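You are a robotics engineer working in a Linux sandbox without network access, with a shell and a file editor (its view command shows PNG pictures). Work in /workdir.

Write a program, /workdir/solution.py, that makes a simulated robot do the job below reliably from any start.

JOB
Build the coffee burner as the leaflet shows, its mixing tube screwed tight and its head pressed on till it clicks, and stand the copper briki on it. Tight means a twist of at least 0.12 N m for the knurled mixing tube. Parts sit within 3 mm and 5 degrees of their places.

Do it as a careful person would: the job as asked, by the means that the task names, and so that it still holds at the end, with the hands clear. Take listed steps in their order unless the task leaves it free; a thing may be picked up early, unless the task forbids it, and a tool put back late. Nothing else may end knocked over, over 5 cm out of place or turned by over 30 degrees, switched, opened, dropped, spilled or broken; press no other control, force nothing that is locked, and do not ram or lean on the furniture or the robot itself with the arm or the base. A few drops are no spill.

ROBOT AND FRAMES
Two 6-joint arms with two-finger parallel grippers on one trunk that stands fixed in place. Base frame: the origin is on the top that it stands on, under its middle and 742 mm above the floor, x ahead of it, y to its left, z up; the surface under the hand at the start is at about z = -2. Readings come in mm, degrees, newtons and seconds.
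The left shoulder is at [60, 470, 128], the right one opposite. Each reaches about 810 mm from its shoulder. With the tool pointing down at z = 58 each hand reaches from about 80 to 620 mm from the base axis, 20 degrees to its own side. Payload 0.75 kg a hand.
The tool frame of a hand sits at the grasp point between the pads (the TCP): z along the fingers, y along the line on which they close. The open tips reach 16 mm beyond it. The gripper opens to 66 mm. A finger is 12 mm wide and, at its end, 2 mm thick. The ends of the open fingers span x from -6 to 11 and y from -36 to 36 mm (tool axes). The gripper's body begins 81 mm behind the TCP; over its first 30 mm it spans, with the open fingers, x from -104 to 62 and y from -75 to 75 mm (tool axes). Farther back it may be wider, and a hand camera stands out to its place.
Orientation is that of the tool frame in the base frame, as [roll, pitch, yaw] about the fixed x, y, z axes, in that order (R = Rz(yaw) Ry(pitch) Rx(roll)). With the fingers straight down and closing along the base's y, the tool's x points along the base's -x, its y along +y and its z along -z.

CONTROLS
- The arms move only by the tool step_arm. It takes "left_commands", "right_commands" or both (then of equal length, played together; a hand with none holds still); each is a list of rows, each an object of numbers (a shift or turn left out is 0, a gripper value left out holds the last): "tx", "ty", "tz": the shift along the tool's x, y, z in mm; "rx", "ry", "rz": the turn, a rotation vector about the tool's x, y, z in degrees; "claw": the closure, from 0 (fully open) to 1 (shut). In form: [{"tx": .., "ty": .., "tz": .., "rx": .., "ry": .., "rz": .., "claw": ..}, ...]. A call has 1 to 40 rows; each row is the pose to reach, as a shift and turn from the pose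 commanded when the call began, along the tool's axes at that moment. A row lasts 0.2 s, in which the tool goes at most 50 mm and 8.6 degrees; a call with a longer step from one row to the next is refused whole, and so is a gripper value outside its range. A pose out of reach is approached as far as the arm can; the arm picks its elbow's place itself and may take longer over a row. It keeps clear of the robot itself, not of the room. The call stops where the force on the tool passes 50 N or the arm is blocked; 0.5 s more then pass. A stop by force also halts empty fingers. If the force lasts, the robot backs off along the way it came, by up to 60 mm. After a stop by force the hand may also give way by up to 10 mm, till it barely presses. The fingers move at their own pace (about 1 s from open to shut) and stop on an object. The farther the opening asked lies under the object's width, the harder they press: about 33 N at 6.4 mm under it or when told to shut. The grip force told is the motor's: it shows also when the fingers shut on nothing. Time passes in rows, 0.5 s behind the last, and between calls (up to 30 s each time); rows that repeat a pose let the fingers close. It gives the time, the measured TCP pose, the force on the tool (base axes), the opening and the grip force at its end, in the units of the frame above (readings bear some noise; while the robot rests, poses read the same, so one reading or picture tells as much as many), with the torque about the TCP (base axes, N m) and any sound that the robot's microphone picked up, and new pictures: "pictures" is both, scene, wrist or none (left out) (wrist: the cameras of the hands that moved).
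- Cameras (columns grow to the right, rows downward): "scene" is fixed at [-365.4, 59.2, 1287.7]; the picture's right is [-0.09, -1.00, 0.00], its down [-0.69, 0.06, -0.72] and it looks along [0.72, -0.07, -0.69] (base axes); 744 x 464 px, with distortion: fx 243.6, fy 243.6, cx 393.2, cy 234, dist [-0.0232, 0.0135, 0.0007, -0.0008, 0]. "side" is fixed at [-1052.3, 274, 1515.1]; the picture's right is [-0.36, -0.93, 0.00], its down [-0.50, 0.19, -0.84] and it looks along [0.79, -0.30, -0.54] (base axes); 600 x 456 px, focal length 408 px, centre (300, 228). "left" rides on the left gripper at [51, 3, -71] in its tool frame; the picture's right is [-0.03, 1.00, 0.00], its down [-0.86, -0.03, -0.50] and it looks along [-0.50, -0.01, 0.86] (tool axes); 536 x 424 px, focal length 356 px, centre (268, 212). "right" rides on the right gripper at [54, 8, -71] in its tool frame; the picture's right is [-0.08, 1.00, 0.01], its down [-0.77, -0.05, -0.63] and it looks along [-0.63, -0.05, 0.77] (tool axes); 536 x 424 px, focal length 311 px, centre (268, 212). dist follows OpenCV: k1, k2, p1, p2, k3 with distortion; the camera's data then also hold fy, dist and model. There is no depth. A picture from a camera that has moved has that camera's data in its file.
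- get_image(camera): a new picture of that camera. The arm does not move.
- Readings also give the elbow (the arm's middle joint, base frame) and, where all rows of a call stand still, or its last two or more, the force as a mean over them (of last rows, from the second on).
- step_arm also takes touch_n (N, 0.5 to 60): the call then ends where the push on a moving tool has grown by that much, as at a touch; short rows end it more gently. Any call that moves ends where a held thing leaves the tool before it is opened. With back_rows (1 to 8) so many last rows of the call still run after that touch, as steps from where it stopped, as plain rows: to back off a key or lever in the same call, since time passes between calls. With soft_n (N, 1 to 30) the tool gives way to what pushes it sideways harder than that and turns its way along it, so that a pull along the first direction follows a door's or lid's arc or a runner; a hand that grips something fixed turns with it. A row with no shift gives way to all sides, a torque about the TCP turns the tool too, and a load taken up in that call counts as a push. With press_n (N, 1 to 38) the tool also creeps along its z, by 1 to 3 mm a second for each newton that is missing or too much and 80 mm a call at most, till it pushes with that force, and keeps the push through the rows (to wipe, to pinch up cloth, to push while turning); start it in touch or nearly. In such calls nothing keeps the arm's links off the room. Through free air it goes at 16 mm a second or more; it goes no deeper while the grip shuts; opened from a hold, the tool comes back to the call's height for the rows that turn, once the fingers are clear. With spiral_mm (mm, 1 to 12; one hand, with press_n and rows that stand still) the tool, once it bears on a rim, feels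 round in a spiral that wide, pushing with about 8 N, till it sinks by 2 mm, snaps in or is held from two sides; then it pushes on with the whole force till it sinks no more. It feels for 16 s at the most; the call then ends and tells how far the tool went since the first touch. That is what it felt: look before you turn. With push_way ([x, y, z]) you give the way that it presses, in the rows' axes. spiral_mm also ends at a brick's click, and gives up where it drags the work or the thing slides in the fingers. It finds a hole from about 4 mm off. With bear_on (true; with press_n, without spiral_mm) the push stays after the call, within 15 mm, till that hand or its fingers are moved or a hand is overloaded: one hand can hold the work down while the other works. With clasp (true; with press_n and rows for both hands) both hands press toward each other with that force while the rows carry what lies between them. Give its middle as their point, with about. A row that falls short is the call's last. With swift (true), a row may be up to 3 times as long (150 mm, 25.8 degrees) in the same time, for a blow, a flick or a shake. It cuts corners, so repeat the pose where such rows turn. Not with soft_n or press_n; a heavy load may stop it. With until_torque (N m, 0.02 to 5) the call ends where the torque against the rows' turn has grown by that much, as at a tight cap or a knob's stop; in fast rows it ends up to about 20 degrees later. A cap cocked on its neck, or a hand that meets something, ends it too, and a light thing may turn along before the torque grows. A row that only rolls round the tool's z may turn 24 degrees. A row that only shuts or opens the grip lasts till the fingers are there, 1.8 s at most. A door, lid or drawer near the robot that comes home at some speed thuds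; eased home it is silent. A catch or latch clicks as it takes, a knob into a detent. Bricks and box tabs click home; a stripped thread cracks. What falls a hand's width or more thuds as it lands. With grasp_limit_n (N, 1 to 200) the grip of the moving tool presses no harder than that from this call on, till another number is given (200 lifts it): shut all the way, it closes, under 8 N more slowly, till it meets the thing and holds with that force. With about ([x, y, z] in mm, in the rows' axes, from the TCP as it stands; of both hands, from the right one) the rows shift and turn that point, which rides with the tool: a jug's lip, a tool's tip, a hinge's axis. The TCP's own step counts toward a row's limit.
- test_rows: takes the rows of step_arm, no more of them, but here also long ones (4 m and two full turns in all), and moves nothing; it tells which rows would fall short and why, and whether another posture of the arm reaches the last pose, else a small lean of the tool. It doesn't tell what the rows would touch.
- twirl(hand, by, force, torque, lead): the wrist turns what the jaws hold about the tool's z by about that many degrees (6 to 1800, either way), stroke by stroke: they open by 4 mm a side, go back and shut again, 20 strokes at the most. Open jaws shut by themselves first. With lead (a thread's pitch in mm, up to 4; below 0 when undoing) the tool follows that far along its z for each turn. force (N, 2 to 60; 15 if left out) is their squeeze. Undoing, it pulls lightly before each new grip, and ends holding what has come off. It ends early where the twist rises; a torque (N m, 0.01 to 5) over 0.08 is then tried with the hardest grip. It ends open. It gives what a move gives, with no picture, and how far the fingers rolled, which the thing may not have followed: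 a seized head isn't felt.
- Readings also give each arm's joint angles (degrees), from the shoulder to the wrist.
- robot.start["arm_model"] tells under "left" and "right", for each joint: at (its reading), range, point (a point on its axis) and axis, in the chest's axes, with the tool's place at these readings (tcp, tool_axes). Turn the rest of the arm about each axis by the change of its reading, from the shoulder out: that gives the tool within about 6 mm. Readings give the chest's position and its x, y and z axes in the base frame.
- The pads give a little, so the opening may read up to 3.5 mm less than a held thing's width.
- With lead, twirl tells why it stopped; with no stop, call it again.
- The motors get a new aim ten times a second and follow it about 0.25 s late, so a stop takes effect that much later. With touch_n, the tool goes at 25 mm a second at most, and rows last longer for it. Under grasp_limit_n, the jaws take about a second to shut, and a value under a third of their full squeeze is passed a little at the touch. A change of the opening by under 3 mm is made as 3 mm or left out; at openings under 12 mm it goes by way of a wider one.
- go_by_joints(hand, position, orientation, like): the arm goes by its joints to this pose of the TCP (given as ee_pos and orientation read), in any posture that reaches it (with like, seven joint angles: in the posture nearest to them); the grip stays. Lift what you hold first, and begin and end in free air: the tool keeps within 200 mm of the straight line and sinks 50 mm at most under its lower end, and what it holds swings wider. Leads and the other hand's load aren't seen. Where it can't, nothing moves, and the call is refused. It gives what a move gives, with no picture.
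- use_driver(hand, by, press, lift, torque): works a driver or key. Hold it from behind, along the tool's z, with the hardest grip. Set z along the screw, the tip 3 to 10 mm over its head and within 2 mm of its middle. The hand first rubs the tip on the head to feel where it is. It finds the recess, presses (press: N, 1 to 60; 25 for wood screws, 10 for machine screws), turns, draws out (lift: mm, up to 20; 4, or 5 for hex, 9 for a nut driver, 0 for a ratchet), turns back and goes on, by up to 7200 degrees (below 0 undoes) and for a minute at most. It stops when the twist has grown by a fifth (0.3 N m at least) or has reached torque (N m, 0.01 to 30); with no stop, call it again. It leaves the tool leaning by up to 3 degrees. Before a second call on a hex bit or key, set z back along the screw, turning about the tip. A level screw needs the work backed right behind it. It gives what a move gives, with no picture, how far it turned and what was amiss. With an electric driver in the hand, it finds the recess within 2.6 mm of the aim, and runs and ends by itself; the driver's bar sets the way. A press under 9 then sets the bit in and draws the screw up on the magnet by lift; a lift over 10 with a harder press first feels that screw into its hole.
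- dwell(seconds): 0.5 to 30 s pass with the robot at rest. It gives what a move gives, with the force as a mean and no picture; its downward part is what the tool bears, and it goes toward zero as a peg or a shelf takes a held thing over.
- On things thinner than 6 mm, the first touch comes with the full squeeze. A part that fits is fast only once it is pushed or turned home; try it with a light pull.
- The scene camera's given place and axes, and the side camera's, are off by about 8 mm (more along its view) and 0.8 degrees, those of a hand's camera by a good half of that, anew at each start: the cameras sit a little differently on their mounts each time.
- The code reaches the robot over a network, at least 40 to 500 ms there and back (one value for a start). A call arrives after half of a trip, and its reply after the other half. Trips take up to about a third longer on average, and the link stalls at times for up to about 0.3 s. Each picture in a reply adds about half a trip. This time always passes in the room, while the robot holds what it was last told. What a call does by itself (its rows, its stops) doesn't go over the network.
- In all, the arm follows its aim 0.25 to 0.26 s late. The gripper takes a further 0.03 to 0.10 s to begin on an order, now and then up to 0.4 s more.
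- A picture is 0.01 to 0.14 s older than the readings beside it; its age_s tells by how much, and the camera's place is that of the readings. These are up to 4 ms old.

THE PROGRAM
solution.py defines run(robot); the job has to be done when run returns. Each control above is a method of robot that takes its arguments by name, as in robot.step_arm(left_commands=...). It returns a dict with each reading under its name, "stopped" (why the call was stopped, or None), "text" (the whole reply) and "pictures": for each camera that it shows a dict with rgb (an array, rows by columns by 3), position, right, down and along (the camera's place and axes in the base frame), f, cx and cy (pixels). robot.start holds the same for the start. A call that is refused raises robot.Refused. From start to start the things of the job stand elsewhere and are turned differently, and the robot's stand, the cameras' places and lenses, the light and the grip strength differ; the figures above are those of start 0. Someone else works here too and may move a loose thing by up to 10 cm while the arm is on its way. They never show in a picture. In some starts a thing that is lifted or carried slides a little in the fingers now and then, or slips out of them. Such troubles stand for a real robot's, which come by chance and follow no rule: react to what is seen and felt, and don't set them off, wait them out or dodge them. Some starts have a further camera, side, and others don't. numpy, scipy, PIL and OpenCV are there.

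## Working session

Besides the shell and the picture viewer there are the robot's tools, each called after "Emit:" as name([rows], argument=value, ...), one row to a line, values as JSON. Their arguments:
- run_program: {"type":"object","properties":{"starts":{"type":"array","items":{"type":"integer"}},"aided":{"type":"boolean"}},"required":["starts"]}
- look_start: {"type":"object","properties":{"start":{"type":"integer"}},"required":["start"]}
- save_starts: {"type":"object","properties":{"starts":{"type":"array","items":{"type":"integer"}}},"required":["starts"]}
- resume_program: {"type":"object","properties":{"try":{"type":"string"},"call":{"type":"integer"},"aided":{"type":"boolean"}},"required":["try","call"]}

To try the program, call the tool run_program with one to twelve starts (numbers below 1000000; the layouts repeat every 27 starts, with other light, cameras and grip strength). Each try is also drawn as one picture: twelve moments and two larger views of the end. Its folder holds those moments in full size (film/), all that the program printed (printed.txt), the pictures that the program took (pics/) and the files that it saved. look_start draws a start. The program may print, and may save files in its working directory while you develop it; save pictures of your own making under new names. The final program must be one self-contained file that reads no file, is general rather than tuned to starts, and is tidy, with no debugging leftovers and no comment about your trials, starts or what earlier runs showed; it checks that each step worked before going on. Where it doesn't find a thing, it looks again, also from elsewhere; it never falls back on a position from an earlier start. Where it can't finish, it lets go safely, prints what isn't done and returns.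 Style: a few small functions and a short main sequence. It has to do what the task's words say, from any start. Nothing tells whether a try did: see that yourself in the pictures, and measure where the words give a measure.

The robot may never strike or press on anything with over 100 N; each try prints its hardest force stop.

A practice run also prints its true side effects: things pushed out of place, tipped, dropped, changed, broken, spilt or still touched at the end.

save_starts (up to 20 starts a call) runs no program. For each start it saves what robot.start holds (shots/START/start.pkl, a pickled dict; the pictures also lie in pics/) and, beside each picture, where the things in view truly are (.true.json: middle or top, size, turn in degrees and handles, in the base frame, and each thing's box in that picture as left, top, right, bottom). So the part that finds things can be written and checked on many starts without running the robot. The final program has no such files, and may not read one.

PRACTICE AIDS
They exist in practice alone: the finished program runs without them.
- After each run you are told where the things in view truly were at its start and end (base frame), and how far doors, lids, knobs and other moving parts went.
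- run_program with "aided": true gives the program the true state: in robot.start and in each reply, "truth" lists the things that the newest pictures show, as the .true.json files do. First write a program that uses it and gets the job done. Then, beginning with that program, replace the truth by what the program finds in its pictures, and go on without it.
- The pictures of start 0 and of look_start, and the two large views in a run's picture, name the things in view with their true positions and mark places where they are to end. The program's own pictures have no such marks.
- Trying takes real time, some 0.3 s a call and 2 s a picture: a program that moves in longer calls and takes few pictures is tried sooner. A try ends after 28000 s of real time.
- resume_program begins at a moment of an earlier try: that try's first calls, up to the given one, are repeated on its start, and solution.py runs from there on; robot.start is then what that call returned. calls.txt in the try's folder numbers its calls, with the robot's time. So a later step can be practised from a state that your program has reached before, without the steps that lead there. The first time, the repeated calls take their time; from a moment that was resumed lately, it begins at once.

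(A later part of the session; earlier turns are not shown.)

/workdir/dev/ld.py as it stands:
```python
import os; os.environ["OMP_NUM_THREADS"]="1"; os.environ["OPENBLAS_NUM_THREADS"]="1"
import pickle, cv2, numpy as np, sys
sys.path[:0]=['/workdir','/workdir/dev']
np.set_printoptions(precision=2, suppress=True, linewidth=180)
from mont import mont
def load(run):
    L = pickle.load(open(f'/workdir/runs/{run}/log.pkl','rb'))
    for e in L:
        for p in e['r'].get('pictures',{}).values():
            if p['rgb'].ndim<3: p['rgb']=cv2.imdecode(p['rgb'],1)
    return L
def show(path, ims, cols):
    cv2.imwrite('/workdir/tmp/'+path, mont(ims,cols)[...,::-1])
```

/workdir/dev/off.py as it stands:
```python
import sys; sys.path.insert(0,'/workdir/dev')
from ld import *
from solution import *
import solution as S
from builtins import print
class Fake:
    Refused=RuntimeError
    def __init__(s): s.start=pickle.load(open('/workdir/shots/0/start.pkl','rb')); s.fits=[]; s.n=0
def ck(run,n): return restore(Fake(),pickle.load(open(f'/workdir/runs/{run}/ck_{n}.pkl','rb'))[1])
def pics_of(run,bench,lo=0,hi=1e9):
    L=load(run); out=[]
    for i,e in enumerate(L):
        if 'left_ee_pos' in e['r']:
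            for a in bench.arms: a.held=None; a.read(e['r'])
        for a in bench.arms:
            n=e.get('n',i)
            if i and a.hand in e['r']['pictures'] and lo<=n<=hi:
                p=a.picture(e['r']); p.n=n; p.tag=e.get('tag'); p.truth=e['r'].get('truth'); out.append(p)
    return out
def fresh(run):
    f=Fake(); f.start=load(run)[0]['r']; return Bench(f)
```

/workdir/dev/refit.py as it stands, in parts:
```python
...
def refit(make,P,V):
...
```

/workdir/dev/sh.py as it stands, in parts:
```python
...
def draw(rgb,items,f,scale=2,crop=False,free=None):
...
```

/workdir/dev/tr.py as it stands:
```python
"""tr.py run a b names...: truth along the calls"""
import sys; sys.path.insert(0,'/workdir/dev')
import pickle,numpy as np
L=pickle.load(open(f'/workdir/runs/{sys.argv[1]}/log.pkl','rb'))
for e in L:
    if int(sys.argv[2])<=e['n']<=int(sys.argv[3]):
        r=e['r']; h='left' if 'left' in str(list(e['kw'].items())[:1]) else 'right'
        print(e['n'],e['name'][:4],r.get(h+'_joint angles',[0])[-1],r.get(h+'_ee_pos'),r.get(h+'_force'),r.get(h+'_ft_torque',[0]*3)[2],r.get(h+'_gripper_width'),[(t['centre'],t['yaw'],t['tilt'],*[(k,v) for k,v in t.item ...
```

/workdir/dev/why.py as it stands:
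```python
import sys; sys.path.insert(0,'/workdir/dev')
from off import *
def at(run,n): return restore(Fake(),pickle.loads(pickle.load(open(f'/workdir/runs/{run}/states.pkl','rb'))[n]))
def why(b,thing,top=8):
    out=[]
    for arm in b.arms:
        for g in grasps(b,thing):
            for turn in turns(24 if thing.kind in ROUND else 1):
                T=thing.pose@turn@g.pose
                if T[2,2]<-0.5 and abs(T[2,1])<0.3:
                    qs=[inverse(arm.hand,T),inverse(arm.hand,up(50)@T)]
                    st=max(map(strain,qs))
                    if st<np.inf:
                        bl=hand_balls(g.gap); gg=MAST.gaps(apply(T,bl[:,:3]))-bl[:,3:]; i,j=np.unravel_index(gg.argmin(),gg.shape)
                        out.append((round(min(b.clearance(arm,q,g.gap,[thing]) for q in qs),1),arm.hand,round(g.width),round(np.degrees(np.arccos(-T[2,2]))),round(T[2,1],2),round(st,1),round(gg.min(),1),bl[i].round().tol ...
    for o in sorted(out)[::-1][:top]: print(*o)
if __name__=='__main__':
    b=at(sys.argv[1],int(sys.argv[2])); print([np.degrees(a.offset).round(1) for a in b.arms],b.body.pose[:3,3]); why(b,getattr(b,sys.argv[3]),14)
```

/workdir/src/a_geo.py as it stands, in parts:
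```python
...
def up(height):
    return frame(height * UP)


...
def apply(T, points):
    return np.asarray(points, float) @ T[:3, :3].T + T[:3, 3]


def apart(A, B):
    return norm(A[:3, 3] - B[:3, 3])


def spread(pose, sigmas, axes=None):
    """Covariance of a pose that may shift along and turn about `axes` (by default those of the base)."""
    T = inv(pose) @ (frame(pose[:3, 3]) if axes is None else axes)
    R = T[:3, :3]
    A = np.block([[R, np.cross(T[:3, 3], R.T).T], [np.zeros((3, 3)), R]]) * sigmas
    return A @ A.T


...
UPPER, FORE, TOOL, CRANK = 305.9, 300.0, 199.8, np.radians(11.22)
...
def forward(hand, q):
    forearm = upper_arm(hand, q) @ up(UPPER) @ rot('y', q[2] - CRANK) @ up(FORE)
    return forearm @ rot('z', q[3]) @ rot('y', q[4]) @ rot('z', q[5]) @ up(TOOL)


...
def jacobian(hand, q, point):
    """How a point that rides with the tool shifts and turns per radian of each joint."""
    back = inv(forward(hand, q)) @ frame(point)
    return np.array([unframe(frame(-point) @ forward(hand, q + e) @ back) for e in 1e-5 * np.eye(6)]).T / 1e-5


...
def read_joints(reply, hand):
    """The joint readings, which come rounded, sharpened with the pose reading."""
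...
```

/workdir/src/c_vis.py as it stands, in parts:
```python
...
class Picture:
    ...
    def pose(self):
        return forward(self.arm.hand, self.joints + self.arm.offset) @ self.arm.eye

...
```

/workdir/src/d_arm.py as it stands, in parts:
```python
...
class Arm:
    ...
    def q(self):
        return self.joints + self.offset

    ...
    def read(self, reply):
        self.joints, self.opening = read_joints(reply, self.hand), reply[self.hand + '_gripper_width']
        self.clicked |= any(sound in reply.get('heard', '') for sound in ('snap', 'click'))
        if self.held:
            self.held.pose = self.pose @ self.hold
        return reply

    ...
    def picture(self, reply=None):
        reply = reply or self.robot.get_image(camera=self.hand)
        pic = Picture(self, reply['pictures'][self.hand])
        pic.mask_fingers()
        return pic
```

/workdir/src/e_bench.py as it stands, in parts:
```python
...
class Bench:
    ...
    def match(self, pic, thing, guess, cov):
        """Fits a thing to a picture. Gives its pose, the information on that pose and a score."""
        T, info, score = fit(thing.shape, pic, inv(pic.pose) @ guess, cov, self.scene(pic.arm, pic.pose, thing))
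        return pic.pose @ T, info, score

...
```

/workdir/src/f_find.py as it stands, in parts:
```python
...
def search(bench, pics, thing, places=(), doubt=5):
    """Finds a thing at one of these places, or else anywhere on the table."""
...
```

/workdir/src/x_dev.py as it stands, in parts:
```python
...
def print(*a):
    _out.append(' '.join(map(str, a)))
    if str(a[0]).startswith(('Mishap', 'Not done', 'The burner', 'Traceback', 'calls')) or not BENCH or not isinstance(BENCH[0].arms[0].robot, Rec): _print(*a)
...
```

```bash
cd /workdir && cat > dev/ins.py <<'E'
"""ins.py glob kind: one line per placing"""
import sys,glob,re
for r in sorted(glob.glob(f'/workdir/runs/{sys.argv[1]}')):
    for blk in open(r+'/out.txt').read().split('== ')[1:]:
        h=blk.split('\n')[0].split()
        if h[1]!=sys.argv[2] or 'in hand' not in blk: continue
        f=lambda p:' '.join('%.1f'%float(x) if i or p[:4]=='seat' else x for i,x in enumerate(re.findall(r'-?\d+\.\d*',(re.findall(p+r'(.*)',blk) or [''])[-1])))
        print(r.split('start')[1],h[0],h[3],h[4][0],h[6],h[8],'| hand',f('in hand '+h[1]),'| tries',blk.count('sunk'),'|',f('look '+h[1])[:4],'seat',f('seat '+h[1]),'MISHAP' if 'Mishap' in blk else '')
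E
python dev/ins.py '02[3-8]*' rest; python dev/ins.py '02[3-8]*' cap;  python dev/ins.py '02[3-8]*' head; python dev/ins.py '02[3-8]*' briki
```

```text
1 #405 1.8 r 0 40.8 | hand 0.89 -0.7 -0.2 1.1 -0.0 0.9 -0.1 | tries 1 | 0.8  seat 0.4 0.1 0.9 -0.4 -0.4 0.4 
1 #433 2.0 r 0 40.8 | hand 0.88 -0.9 0.8 1.0 0.8 0.8 -0.3 | tries 1 | 0.81 seat 0.3 -0.3 1.6 2.1 -0.3 0.1 
1 #455 2.1 r 0 40.8 | hand 0.83 0.8 1.2 0.9 1.1 -0.8 -0.1 | tries 1 | 0.85 seat 0.5 0.4 1.3 -1.7 -0.2 0.1 
1 #491 2.0 r 0 40.8 | hand 0.92 0.8 -0.6 1.2 -0.6 -1.0 0.1 | tries 1 | 0.67 seat 0.4 -0.6 -0.1 -1.1 -2.3 0.2 
6 #371 4.8 r 41 39.6 | hand 0.85 0.1 0.4 0.2 0.6 0.0 -0.1 | tries 1 | 0.72 seat -0.2 0.6 0.4 0.3 0.1 -0.1 
6 #399 6.6 r 41 3.7 | hand 0.82 -0.5 0.6 0.9 1.0 0.9 -1.8 | tries 0 | 0.95 seat  MISHAP
6 #432 11.3 r 40 2.6 | hand 0.84 0.1 -0.2 0.2 0.2 0.3 -0.1 | tries 0 |  seat  MISHAP
6 #456 14.3 r 39 2.6 | hand 0.84 0.3 -0.4 0.2 -0.4 -0.3 -0.0 | tries 0 |  seat  MISHAP
6 #480 17.4 r 40 2.6 | hand 0.85 -0.1 0.1 -0.1 0.1 0.1 -0.0 | tries 0 |  seat  MISHAP
6 #504 20.3 r 40 2.6 | hand 0.85 0.0 -0.0 -0.0 0.0 0.0 0.0 | tries 0 |  seat  MISHAP
6 #528 23.3 r 40 2.6 | hand 0.84 -0.1 0.1 0.1 0.3 0.3 0.0 | tries 0 |  seat  MISHAP
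6 #552 26.3 r 39 2.6 | hand 0.85 0.2 -0.3 0.0 -0.3 -0.2 -0.0 | tries 0 |  seat  MISHAP
8 #491 1.1 r 0 43.9 | hand 0.88 0.5 0.5 0.7 0.6 -0.3 -0.1 | tries 1 | 0.86 seat 1.5 1.8 0.9 -1.5 -1.0 -0.1 
8 #521 1.5 r 0 43.9 | hand 0.84 1.6 1.3 0.6 1.1 -0.8 -0.6 | tries 1 | 0.72 seat 1.0 -1.3 0.9 1.0 -0.7 0.7 
8 #549 1.5 r 0 43.9 | hand 0.86 0.7 -0.4 0.4 -0.2 -0.6 0.1 | tries 1 | 0.83 seat 1.9 1.4 -0.4 -2.2 -0.8 -0.1 
8 #570 1.3 r 0 43.9 | hand 0.83 -0.3 1.4 0.2 0.8 0.1 -0.8 | tries 1 | 0.84 seat 1.0 -2.0 1.1 0.9 -0.8 0.4 
45 #497 4.6 r 41 43.1 | hand 0.78 0.6 0.2 -0.1 0.2 -0.3 -0.0 | tries 1 | 0.68 seat 0.1 -0.3 -0.2 -0.5 0.0 0.1 
45 #532 3.3 r 25 43.1 | hand 0.61 -1.0 1.6 -0.9 1.5 0.8 0.9 | tries 1 | 0.66 seat 0.0 -0.1 -0.6 -2.0 -0.1 -0.2 
45 #568 2.6 r 12 43.1 | hand 0.84 0.1 1.2 0.5 1.0 -0.2 -0.2 | tries 1 | 0.87 seat  MISHAP
45 #601 12.6 r 11 42.2 | hand 0.84 -0.3 1.6 0.0 1.4 0.3 -0.1 | tries 1 | 0.82 seat 0.5 -1.1 1.6 1.6 -0.8 0.1 
45 #622 3.4 l 0 43.1 | hand 0.88 1.5 0.9 3.0 1.3 -3.4 0.5 | tries 0 | 0.68 seat  
6 #398 4.7 r 41 39.6 | hand 0.95 0.0 0.5 0.5 0.7 0.1 0.7 | tries 1 | 0.67 seat 0.0 0.3 0.0 0.3 0.1 -0.0 
6 #436 6.6 r 41 3.7 | hand 0.84 -1.0 1.5 0.2 0.7 0.8 -2.4 | tries 1 | 0.68 seat -0.2 0.2 -0.1 0.5 -0.8 0.7 
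6 #468 4.0 r 12 39.6 | hand 0.79 -0.5 -0.2 0.6 -0.1 0.4 0.3 | tries 1 | 0.74 seat -0.1 -0.4 0.8 -0.1 0.1 0.2 
6 #502 3.9 r 12 3.7 | hand 0.66 2.8 1.4 -1.0 1.3 -2.6 -0.3 | tries 1 | 0.53 seat -0.2 -0.2 -0.2 2.2 -0.1 0.1 
200 #582 3.8 r 25 40.0 | hand 0.81 1.0 0.7 0.5 0.6 -0.9 -0.5 | tries 2 | 0.87 seat 1.1 -0.8 0.6 1.5 -0.8 0.9 
200 #614 3.7 r 12 40.0 | hand 0.89 0.6 0.5 0.8 0.2 -0.7 -0.2 | tries 1 | 0.81 seat 0.8 -0.6 1.0 -0.0 -0.1 -0.4 
200 #654 2.6 r 0 40.0 | hand 0.88 -1.1 -1.9 0.8 -1.8 1.1 0.3 | tries 1 | 0.85 seat 0.7 0.5 1.0 0.1 -0.4 -0.4 
200 #681 2.2 r 0 40.0 | hand 0.86 0.9 0.6 1.0 0.5 -0.9 0.0 | tries 1 | 0.83 seat 0.5 0.8 1.4 -1.8 -0.7 -0.1 
202 #398 5.6 r 49 43.0 | hand 0.88 -0.7 1.2 1.9 1.0 0.4 0.1 | tries 5 | 0.85 seat  MISHAP
202 #432 15.2 r 49 42.2 | hand 0.79 -1.0 -1.8 -1.9 -2.1 1.2 -0.4 | tries 2 | 0.69 seat -0.5 -1.1 -1.4 -0.6 -0.5 -0.0 
202 #448 3.1 l 0 4.0 | hand 0.84 -6.4 -4.1 -0.8 -2.8 4.1 0.6 | tries 1 | 0.48 seat -1.6 -0.3 -0.1 1.7 -0.9 3.6 
202 #477 9.5 r 25 43.0 | hand 0.73 1.1 0.4 0.4 0.3 -0.8 0.2 | tries 2 | 0.79 seat 1.1 1.4 -0.5 -2.0 -0.7 -0.5 
202 #515 5.0 l 12 43.0 | hand 0.79 -5.3 -1.7 1.2 -0.5 2.8 -0.8 | tries 5 | 0.76 seat  MISHAP
202 #552 7.4 l 9 42.2 | hand 0.76 3.0 1.5 -1.3 1.9 -3.7 0.0 | tries 4 | 0.75 seat 1.1 2.6 -2.6 -0.1 -0.1 -0.3 
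202 #571 7.6 r 41 4.0 | hand 0.39 -0.4 -0.5 -0.2 -0.2 0.7 -0.6 | tries 1 | 0.0  seat  MISHAP
202 #661 5.5 r 41 4.0 | hand 0.61 1.7 0.5 0.7 0.5 -1.6 0.0 | tries 3 | 0.56 seat -1.3 1.2 -0.4 2.3 0.3 2.2 
203 #547 2.0 r 12 43.5 | hand 0.83 -0.8 1.6 -1.8 1.3 0.7 1.0 | tries 2 | 0.76 seat 0.7 1.3 0.9 -1.7 -0.9 -0.2 
203 #591 2.4 r 12 43.5 | hand 0.88 1.5 0.1 -2.8 0.1 -1.3 0.1 | tries 2 | 0.83 seat 0.6 1.2 -0.8 -0.4 -0.1 0.1 
203 #621 1.8 r 0 43.5 | hand 0.83 0.1 -1.3 1.2 -0.9 0.0 -0.2 | tries 1 | 0.82 seat 0.8 1.1 -1.0 -0.1 -0.0 0.2 
203 #647 1.6 r 0 43.5 | hand 0.84 0.5 0.3 0.5 0.3 -0.5 0.3 | tries 2 | 0.8  seat 0.6 0.5 -0.4 0.1 -0.2 -0.2 
1 #381 0.9 l 0 41.8 | hand 0.83 0.2 -1.2 -0.0 -0.6 -0.1 -0.1 | tries 1 | 0.92 seat 0.1 0.0 -0.8 -0.0 -0.4 0.0 
6 #350 1.3 l 12 40.6 | hand 0.96 0.1 -0.4 -0.3 -0.2 -0.0 -0.1 | tries 1 | 0.95 seat 0.4 -0.2 -1.9 -0.0 0.3 0.0 
8 #466 0.9 r 12 45.1 | hand 0.89 -0.1 0.2 -0.7 0.2 0.4 -0.3 | tries 1 | 0.81 seat -0.1 -0.1 -1.6 -0.1 0.1 -0.0 
45 #469 0.8 l 0 44.2 | hand 0.85 -0.2 0.1 -0.3 -0.5 -0.1 0.3 | tries 1 | 0.91 seat -0.4 -0.5 -0.9 -0.1 -0.2 0.0 
6 #372 1.3 l 12 40.6 | hand 0.93 -0.1 -0.4 -0.2 -0.3 0.1 0.1 | tries 1 | 0.93 seat 0.2 0.2 -2.0 -0.1 0.2 0.0 
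200 #557 0.8 l 0 41.0 | hand 0.95 0.1 0.1 -4.7 0.3 -0.2 0.0 | tries 1 | 0.99 seat 0.1 0.3 -1.5 0.0 0.1 0.0 
202 #376 1.2 l 12 44.1 | hand 0.98 -0.4 -0.2 -0.1 -0.2 0.3 0.0 | tries 1 | 0.94 seat 0.2 0.3 -3.3 -0.1 0.2 0.0 
203 #521 1.1 l 12 44.6 | hand 0.98 0.4 -0.7 0.1 -0.2 0.2 -0.0 | tries 1 | 0.94 seat 0.2 -0.3 -1.7 -0.0 0.1 -0.0 
1 #341 0.6 l 0 40.7 | hand 0.73 -0.1 -0.3 0.1 -0.5 -0.0 0.3 | tries 1 | 0.7  seat 0.6 -0.1 0.2 -0.3 -1.8 -0.2 
6 #311 0.5 l 0 39.5 | hand 0.71 0.1 -0.2 0.1 -0.6 0.0 -0.4 | tries 1 | 0.65 seat 0.8 0.2 -3.6 -0.0 1.0 0.2 
8 #430 0.6 r 0 43.8 | hand 0.41 0.7 0.8 -0.0 0.7 -0.3 0.7 | tries 1 | 0.61 seat 0.8 -0.3 1.9 -0.3 -1.5 -0.1 
45 #418 0.8 l 0 43.0 | hand 0.65 0.1 0.1 0.3 -0.2 -0.3 -0.4 | tries 1 | 0.72 seat 0.6 0.2 2.3 0.5 -0.5 0.1 
6 #334 0.5 l 0 39.5 | hand 0.69 0.3 -0.9 0.0 -1.0 -0.2 -0.0 | tries 1 | 0.64 seat 0.9 0.2 -2.3 0.1 0.7 -0.2 
200 #515 0.6 l 0 39.9 | hand 0.63 0.4 -0.9 0.0 -0.5 -0.6 -0.3 | tries 1 | 0.7  seat 1.0 0.1 2.0 0.6 1.2 -0.1 
202 #335 1.1 l 12 42.9 | hand 0.59 1.0 -1.5 -0.4 -0.7 -0.4 -0.4 | tries 1 | 0.59 seat 1.7 0.2 -2.2 0.2 -0.7 0.1 
203 #479 0.7 r 12 43.4 | hand 0.55 0.1 0.6 -0.3 0.3 0.3 -0.3 | tries 1 | 0.71 seat 1.0 -0.2 -1.4 -0.4 0.4 -0.0 
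1 #511 0.8 r 12 49.9 | hand 0.75 -0.5 -0.5 0.3 -0.5 0.6 -0.4 | tries 1 | 0.83 seat -1.7 1.9 1.9 0.3 2.1 -1.0 MISHAP
1 #539 0.7 l 12 49.9 | hand 0.75 0.2 -0.4 0.9 -1.3 -0.3 -1.0 | tries 1 | 0.82 seat -0.7 -1.4 1.9 -0.1 1.4 0.1 
8 #593 0.6 r 0 53.8 | hand 0.74 -0.2 0.5 0.2 0.2 -0.1 -0.1 | tries 1 | 0.85 seat 1.2 0.4 0.5 0.1 0.1 0.1 
200 #709 1.7 r 25 48.9 | hand 0.76 0.1 -0.6 0.4 -0.3 -0.1 0.3 | tries 1 | 0.83 seat 1.0 0.0 0.7 0.0 0.0 -0.4 
203 #691 1.4 r 25 53.2 | hand 0.69 -0.3 1.6 -0.6 0.8 0.1 0.1 | tries 1 | 0.7  seat -0.6 0.4 0.7 0.0 0.4 -0.6 
```

```bash
cd /workdir && cat > tmp/t.py <<'E'
import sys,re; sys.path.insert(0,'/workdir/dev')
from refit import *
from sh import draw
ims=[]
for run in ('024_start45','024_start6','028_start202','028_start203','028_start200'):
    L={e['n']:e for e in pickle.load(open(f'/workdir/runs/{run}/log.pkl','rb'))}
    ns=[int(n) for n in re.findall(r'#(\d+) in hand (?:rest|cap)',open(f'/workdir/runs/{run}/out.txt').read())]
    for f in pickle.load(open(f'/workdir/runs/{run}/fits.pkl','rb')):
        if f['n'] in ns and f['kind']!='body' and apart(f['pose'],f['guess'])>2.3:
            b=at(run,f['n']); a=[a for a in b.arms if a.held][0]; d=L[f['n']]['r']['pictures'][a.hand]; p=a.picture(dict(pictures={a.hand:dict(d,rgb=cv2.imdecode(d['rgb'],1))})); g=f['guess']; out=[]
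            for sg in ((.7,.3,.7,.012,.015,.012),(2,.3,2,.025,.09,.04)):
                T,_,s=b.match(p,a.held,g,spread(g,sg,a.pose@up(8))); out+=[round(s,2),(inv(g)@T)[:3,3].round(1)]
                if run=='028_start202' and f['n']>440 and len(ims)<6: im=draw(p.rgb,[(a.held.shape,inv(p.pose)@T,[])],p.f,scale=3,crop=True,free=p.free); ims.append(cv2.resize(im,None,fx=400/max(im.shape),fy=400/max(im.shape),interpolation=cv2.INTER_AREA))
            print(run[-3:],f['n'],f['kind'],*out)
show('a.png',ims[::2]+ims[1::2],3)
E
python tmp/t.py
```

```text
t45 643 rest 0.69 [-0.5 -0.7 -0.3] 0.88 [-0.6  1.6  3. ]
rt6 517 rest 0.63 [-0.6  0.3  0.1] 0.66 [-3.1  0.6 -1. ]
202 415 rest 0.86 [ 1.3 -0.   1. ] 0.88 [1.3 0.  2. ]
202 434 rest 0.85 [-0.  -0.1  0.1] 0.79 [-1.   1.8 -1.9]
202 461 rest 0.66 [-0.7 -0.1 -0.1] 0.84 [-7.6 -0.3 -0.7]
202 535 rest 0.68 [0.6 1.5 1.7] 0.79 [1.1 5.5 1.2]
202 554 rest 0.78 [0.1 0.1 0. ] 0.76 [-0.1 -3.4 -1.3]
203 565 rest 0.82 [-0.3  1.5 -1.5] 0.83 [-0.3  1.7 -1.8]
203 605 rest 0.76 [-0.3 -1.  -0.8] 0.88 [-0.4 -1.5 -2.8]
200 572 cap 0.26 [-1.1 -0.2 -0.6] 0.95 [-0.1  0.1 -4.7]
200 670 rest 0.87 [1.8 1.2 0.5] 0.88 [1.9 1.2 0.8]
```

View /workdir/tmp/a.png

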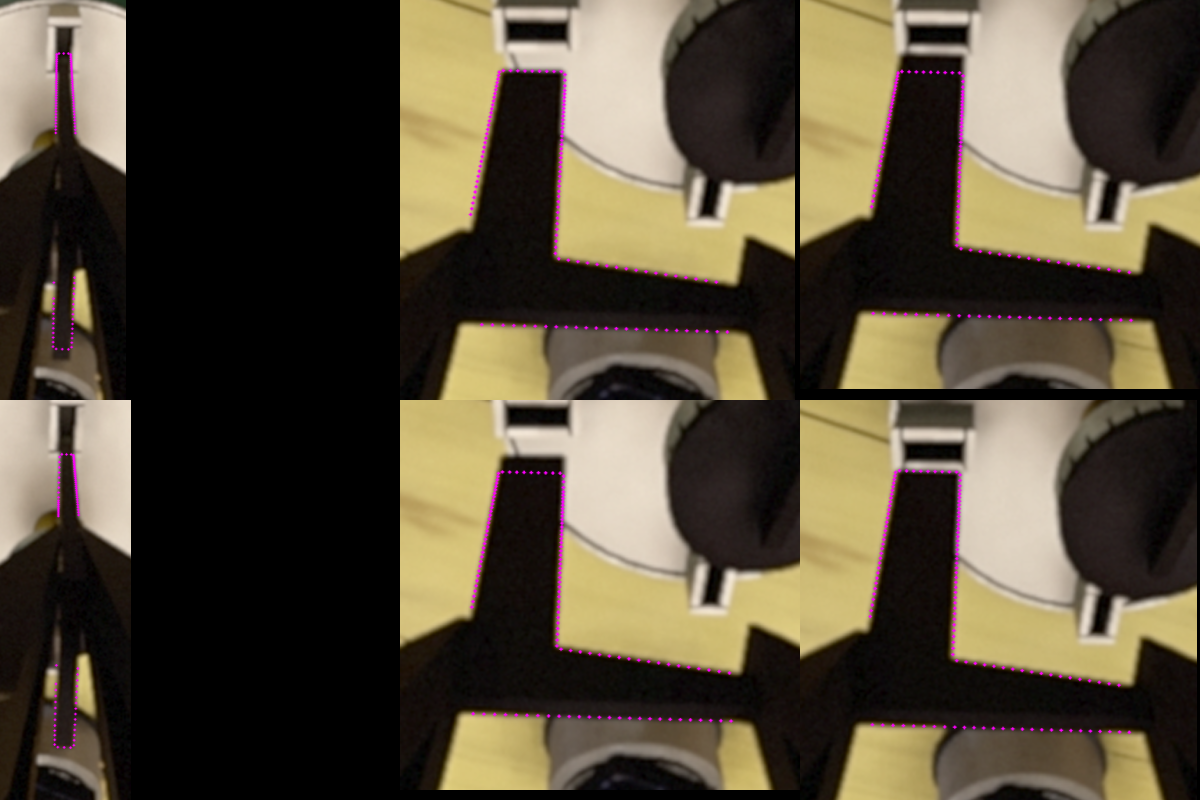

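```bash
cd /workdir
cat > tmp/t.py <<'E'
import sys,glob; sys.path.insert(0,'/workdir/dev')
from why import *
D=[]
for r in sorted(glob.glob('/workdir/runs/02[3-9]*')):
    L=pickle.load(open(r+'/log.pkl','rb')); prev={}
    for e in L:
        if e['name']!='step_arm': continue
        h=list(e['kw'])[0].split('_')[0]; q=read_joints(e['r'],h); T=forward(h,q); w=-jacobian(h,q,apply(T,(0,0,-100)))[2]/100
        up_,fo=np.sin(q[1]+CRANK),np.sin(q[1]+q[2]); w[1]=.95*up_+.6*fo; w[2]=.6*fo; w[5]=T[2,1]
        tau=jacobian(h,q,T[:3,3]).T@np.r_[np.array(e['r'][h+'_force'])/1000,e['r'][h+'_ft_torque']]
        if h in prev and T[2,3]>150 or T[2,3]>45 and e['r'][h+'_gripper_width']>30 and h in prev: D.append(np.r_[w,tau,np.degrees(q-prev[h])])
        prev[h]=q
D=np.array(D)
for j,bins in ((1,[0,.2,.4,.7,1,1.6]),(3,[0,.1,.3,.5,1]),(4,[0,.1,.3,.5,1]),(5,[0,.05,.15,.3,1])):
  for lo,hi in zip(bins,bins[1:]):
    d=D[(abs(D[:,j])>=lo)&(abs(D[:,j])<hi)]; s=np.sign(d[:,j]); print(j,lo,abs(d[:,j]).mean().round(2),*[(m.sum().item(),np.percentile((d[:,6+j]*s)[m],[25,50,75]).round(2).tolist()) for m in (s*d[:,12+j]<-1,s*d[:,12+j]>1) if m.sum()>3])
E
python tmp/t.py; python dev/tr.py 028_start201 668 696 tube | awk '{print $1,$3,$6,$10,$15}' | paste - - - -
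```

```text
1 0 0.16 (19, [-0.3, -0.25, -0.08]) (8, [-0.52, -0.45, -0.38])
1 0.2 0.29 (337, [-0.03, 0.08, 0.21]) (27, [-0.5, -0.07, 0.12])
1 0.4 0.58 (277, [-0.1, 0.05, 0.25]) (185, [-0.43, 0.2, 0.34])
1 0.7 0.88 (191, [-0.0, 0.43, 1.14]) (308, [-0.53, 0.29, 0.5])
1 1 1.21 (130, [-0.53, -0.12, 1.0]) (305, [0.04, 0.65, 1.11])
3 0 0.04 (156, [-0.06, 0.02, 0.11]) (154, [-0.12, -0.03, 0.08])
3 0.1 0.19 (239, [-0.05, 0.04, 0.16]) (106, [-0.1, 0.01, 0.11])
3 0.3 0.4 (162, [-0.21, -0.11, 0.15]) (50, [0.07, 0.19, 0.27])
3 0.5 0.59 (92, [-0.27, -0.13, 0.3]) (22, [0.3, 0.39, 0.49])
4 0 0.02 (358, [-0.49, -0.04, 0.29]) (301, [-0.1, 0.14, 1.04])
4 0.1 0.17 (535, [-0.39, 0.55, 0.82]) (292, [-0.84, -0.11, 1.16])
4 0.3 0.39 (118, [-1.15, -0.67, -0.09]) (94, [-0.02, 0.59, 1.24])
4 0.5 0.59 (66, [-0.97, -0.83, -0.62]) (51, [-0.21, 0.32, 0.93])
5 0 0.03 (583, [0.05, 0.07, 0.09]) (525, [-0.09, -0.07, -0.04])
5 0.05 0.07 (198, [0.05, 0.07, 0.08]) (159, [-0.09, -0.07, -0.04])
5 0.15 0.22 (105, [0.05, 0.07, 0.09]) (88, [-0.09, -0.07, -0.05])
5 0.3 0.47 (113, [0.05, 0.07, 0.1]) (124, [-0.1, -0.08, -0.05])
668 -8.6 111.2] 0.13 -1.0,	669 -5.9 111.2] 0.14 -4.0,	670 -2.7 111.2] 0.12 -7.0,	671 -0.2 111.2] 0.12 -10.0,
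672 3.0 111.2] 0.11 -13.0,	673 6.2 111.1] 0.11 -16.0,	674 8.7 111.1] 0.12 -18.0,	675 11.8 111.1] 0.12 -22.0,
676 14.8 111.1] 0.12 -24.0,	677 17.1 111.0] 0.17 -27.0,	678 18.2 110.8] 0.14 -27.0,	679 21.1 110.8] 0.15 -30.0,
680 22.7 110.6] 0.17 -31.0,	681 23.3 110.6] 0.23 -32.0,	682 24.4 110.6] 0.22 -33.0,	683 26.1 110.6] 0.13 -34.0,
684 26.6 110.6] 0.25 -35.0,	685 27.7 110.6] 0.25 -36.0,	686 29.4 110.5] 0.24 -37.0,	687 30.0 110.5] 0.28 -38.0,
688 31.1 110.5] 0.26 -39.0,	689 32.3 110.4] 0.29 -39.0,	690 31.9 108.5] -0.09 -39.0,	691 32.0 108.5] 0.18 -39.0,
692 32.9 108.2] 0.2 -39.0,	693 34.5 107.5] 0.13 -39.0,	694 35.4 107.3] 0.19 -39.0,	695 36.5 107.1] 0.24 -39.0,
696 35.9 107.2] -0.14 -39.0,			
```

```bash
cd /workdir && cat > dev/ramp.py <<'E'
import sys,glob,re,pickle,numpy as np
for r in sorted(glob.glob(f'/workdir/runs/{sys.argv[1]}')):
    o=open(r+'/out.txt').read()
    if '  tight ' not in o: continue
    n0=int(re.findall(r'#(\d+) grip',o[:o.index('  tight ')])[-2 if len(sys.argv)>2 else -1]); h=re.search(r'tighten (\w+)',o)[1]; n1=int(re.search(r'#(\d+)',o[o.index('  tight '):])[1]); R=[]
    for e in pickle.load(open(r+'/log.pkl','rb')):
        t={x['name'].split()[-1]:x['yaw'] for x in e['r'].get('truth',[])}
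        if n0<e['n']<n1-3 and h+'_force' in e['r'] and 'tube' in t and e['r'][h+'_gripper_width']<26: R.append((t['tube']-t['body'],t['body'],e['r'][h+'_joint angles'][-1],e['r'][h+'_ft_torque'][2]*100,e['r'][h+'_force'][2],e['r'][h+'_ee_pos'][2]))
    R=np.array(R)[-28:]; R[:,:3]=(R[:,:3]-R[-1,:3]+180)%360-180; R[:,5]-=R[0,5]; print(r[-12:],'idle',re.search(r'  tight (\S+)',o)[1])
    for k,name in enumerate(['rel','body','roll','torq','Fz']): print('%5s'%name,''.join('%4d'%round(x) for x in R[:,k]))
E
python dev/ramp.py '02[3-8]*'
```

```text
s/023_start1 idle 0.092
  rel  173 171 161 151 141 132 122 112 103  93  83  73  63  53  44  34  24  14  11   9   6   3   0   0   0   0
 body    0   0   0   0   0   0   0   0   0   0   0   0   0   0   0   0   0   0   0   0   0   0   0   0   0   0
 roll -177-175-166-156-146-136-126-116-107 -97 -87 -77 -68 -58 -48 -38 -29 -19 -16 -14 -11  -8  -5  -2  -1   0
 torq   -5  10  12  11  13  12  11   9  11  10  11   7  12   8  11  10  12  15  18  18  16  14  18  30  31  29
   Fz   17  12  14  13  14  13  13  14  15  16  13  12  13  12  14  14  14  14  12  12  12  13  11  12  12  13
s/023_start6 idle 0.095
  rel   64  62  52  42  32  22  13  10   9   6   5   2   1   0   0
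 body    0   0   0   0   0   0   0   0   0   0   0   0   0   0   0
 roll   65  63  53  43  33  24  14  11  10   7   6   3   2   1   0
 torq    2  11   9  14  10  13  17  22  15  19  18  21  21  30  36
   Fz   15  16  12  12  13  12  13  13  13  13  13  12  13  13  12
s/023_start8 idle 0.07
  rel  105 103 100  90  80  71  68  65  62  60  58  55  52  49  40  30  20  17  15  12   9   6   5   4   3   2   1   0
 body    1   1   1   1   1   1   1   1   1   1   0   0   0   0   0   0   0   0   0   0   0   0   0   0   0   0   0   0
 roll -108-105-102 -92 -82 -73 -70 -67 -64 -62 -59 -56 -53 -50 -40 -31 -21 -18 -15 -12 -10  -6  -6  -4  -4  -2  -1   0
 torq   11  16   4  11  11  11  17  15   8  13  12  12  10   2  12   8  13  12  16  13  15  20  24  22  23  22  28  25
   Fz   13  13  15  15  13  14  15  14  15  15  16  16  14  14  13  13  14  14  16  12  14  14  15  14  13  15  14  16
/024_start45 idle 0.049
  rel   -1  -1  -1  -1  -1  -1  -1  -1  -1  -1  -1  -1  -1   0   0   0   0   0   0   0   0   0   0
 body    1   1   1   1   1   1   1   1   1   1   1   1   1   0   0   0   0   0   0   0   0   0   0
 roll   23  21  20  19  18  16  15  14  13  12  11  10   8   7   7   7   6   5   3   2   1   0   0
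 torq   -2  24  20  19  18  22  20  21  15  12  19  15  27  26  -3  21  20  22  26  25  29  30   5
   Fz   14  13  14  14  13  12  12  14  13  14  14  15  12  11  19  20  20  19  20  19  18  17  24
s/024_start6 idle 0.092
  rel   59  56  46  37  27  17  14  12   9   6   5   3   2   1   0   0   0   0   0
 body    0   0   0   0   0   0   0   0   0   0   0   0   0   0   0   0   0   0   0
 roll   63  60  50  41  31  21  19  16  13  10   9   8   7   5   4   4   2   1   0
 torq    4  10   4  11  10  17  17  17  18  24  24  20  19  20  19  35  32  31  34
   Fz   14  14  15  13  13  13  13  13  14  13  13  13  13  12  12  13  13  13  13
028_start200 idle 0.085
  rel  101  99  89  79  76  67  57  47  37  27  18  17  14  13  10   9   8   7   6   5   4   2   1   0   0   0
 body    0   0   0   0   0   0   0   0   0   0   0   0   0   0   0   0   0   0   0   0   0   0   0   0   0   0
 roll  102  99  89  80  77  67  57  48  38  28  19  17  15  13  11  10   9   8   6   5   4   3   2   1   0   0
 torq    3   9  10  14  12   9   6  12   7  11  23  13  21  14  22  23  22  25  28  23  25  25  25  23  50   0
   Fz   15  16  13  16  13  13  13  14  14  13  14  12  13  13  11  12  12  13  11  14  13  12  14  15  15  18
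028_start202 idle 0.045
  rel   56  53  50  41  31  21  12   9   8   7   6   4   3   2   1   0   0   0
 body    0   0   0   0   0   0   0   0   0   0   0   0   0   0   0   0   0   0
 roll   58  55  53  43  33  24  14  11  10   9   8   6   5   4   3   2   1   0
 torq    2   8   7   3   3   6  14  18  18  12  16  16  13  18  18  15  32  39
   Fz   14  15  13  14  14  14  15  13  14  15  14  16  16  14  14  14  15  14
028_start203 idle 0.076
  rel -174 177 167 157 147 137 128 118 108  98  88  78  69  59  49  39  30  20  10   7   6   5   4   3   2   0   0   0
 body    0   0   0   0   0   0   0   0   0   0   0   0   0   0   0   0   0   0   0   0   0   0   0   0   0   0   0   0
 roll  173-177-167-158-148-138-128-119-109 -99 -89 -79 -70 -60 -50 -40 -31 -21 -12  -9  -8  -6  -5  -4  -3  -2  -1   0
 torq    6  12  10   6   7   6   6   4   9  10  12   8  10   6   6   8   6  11  17  19  22  19  21  18  20  17  50  45
   Fz   15  16  15  16  14  13  14  13  13  13  13  13  13  14  12  14  13  14  12  11  13  13  12  13  12  13  12  16
```

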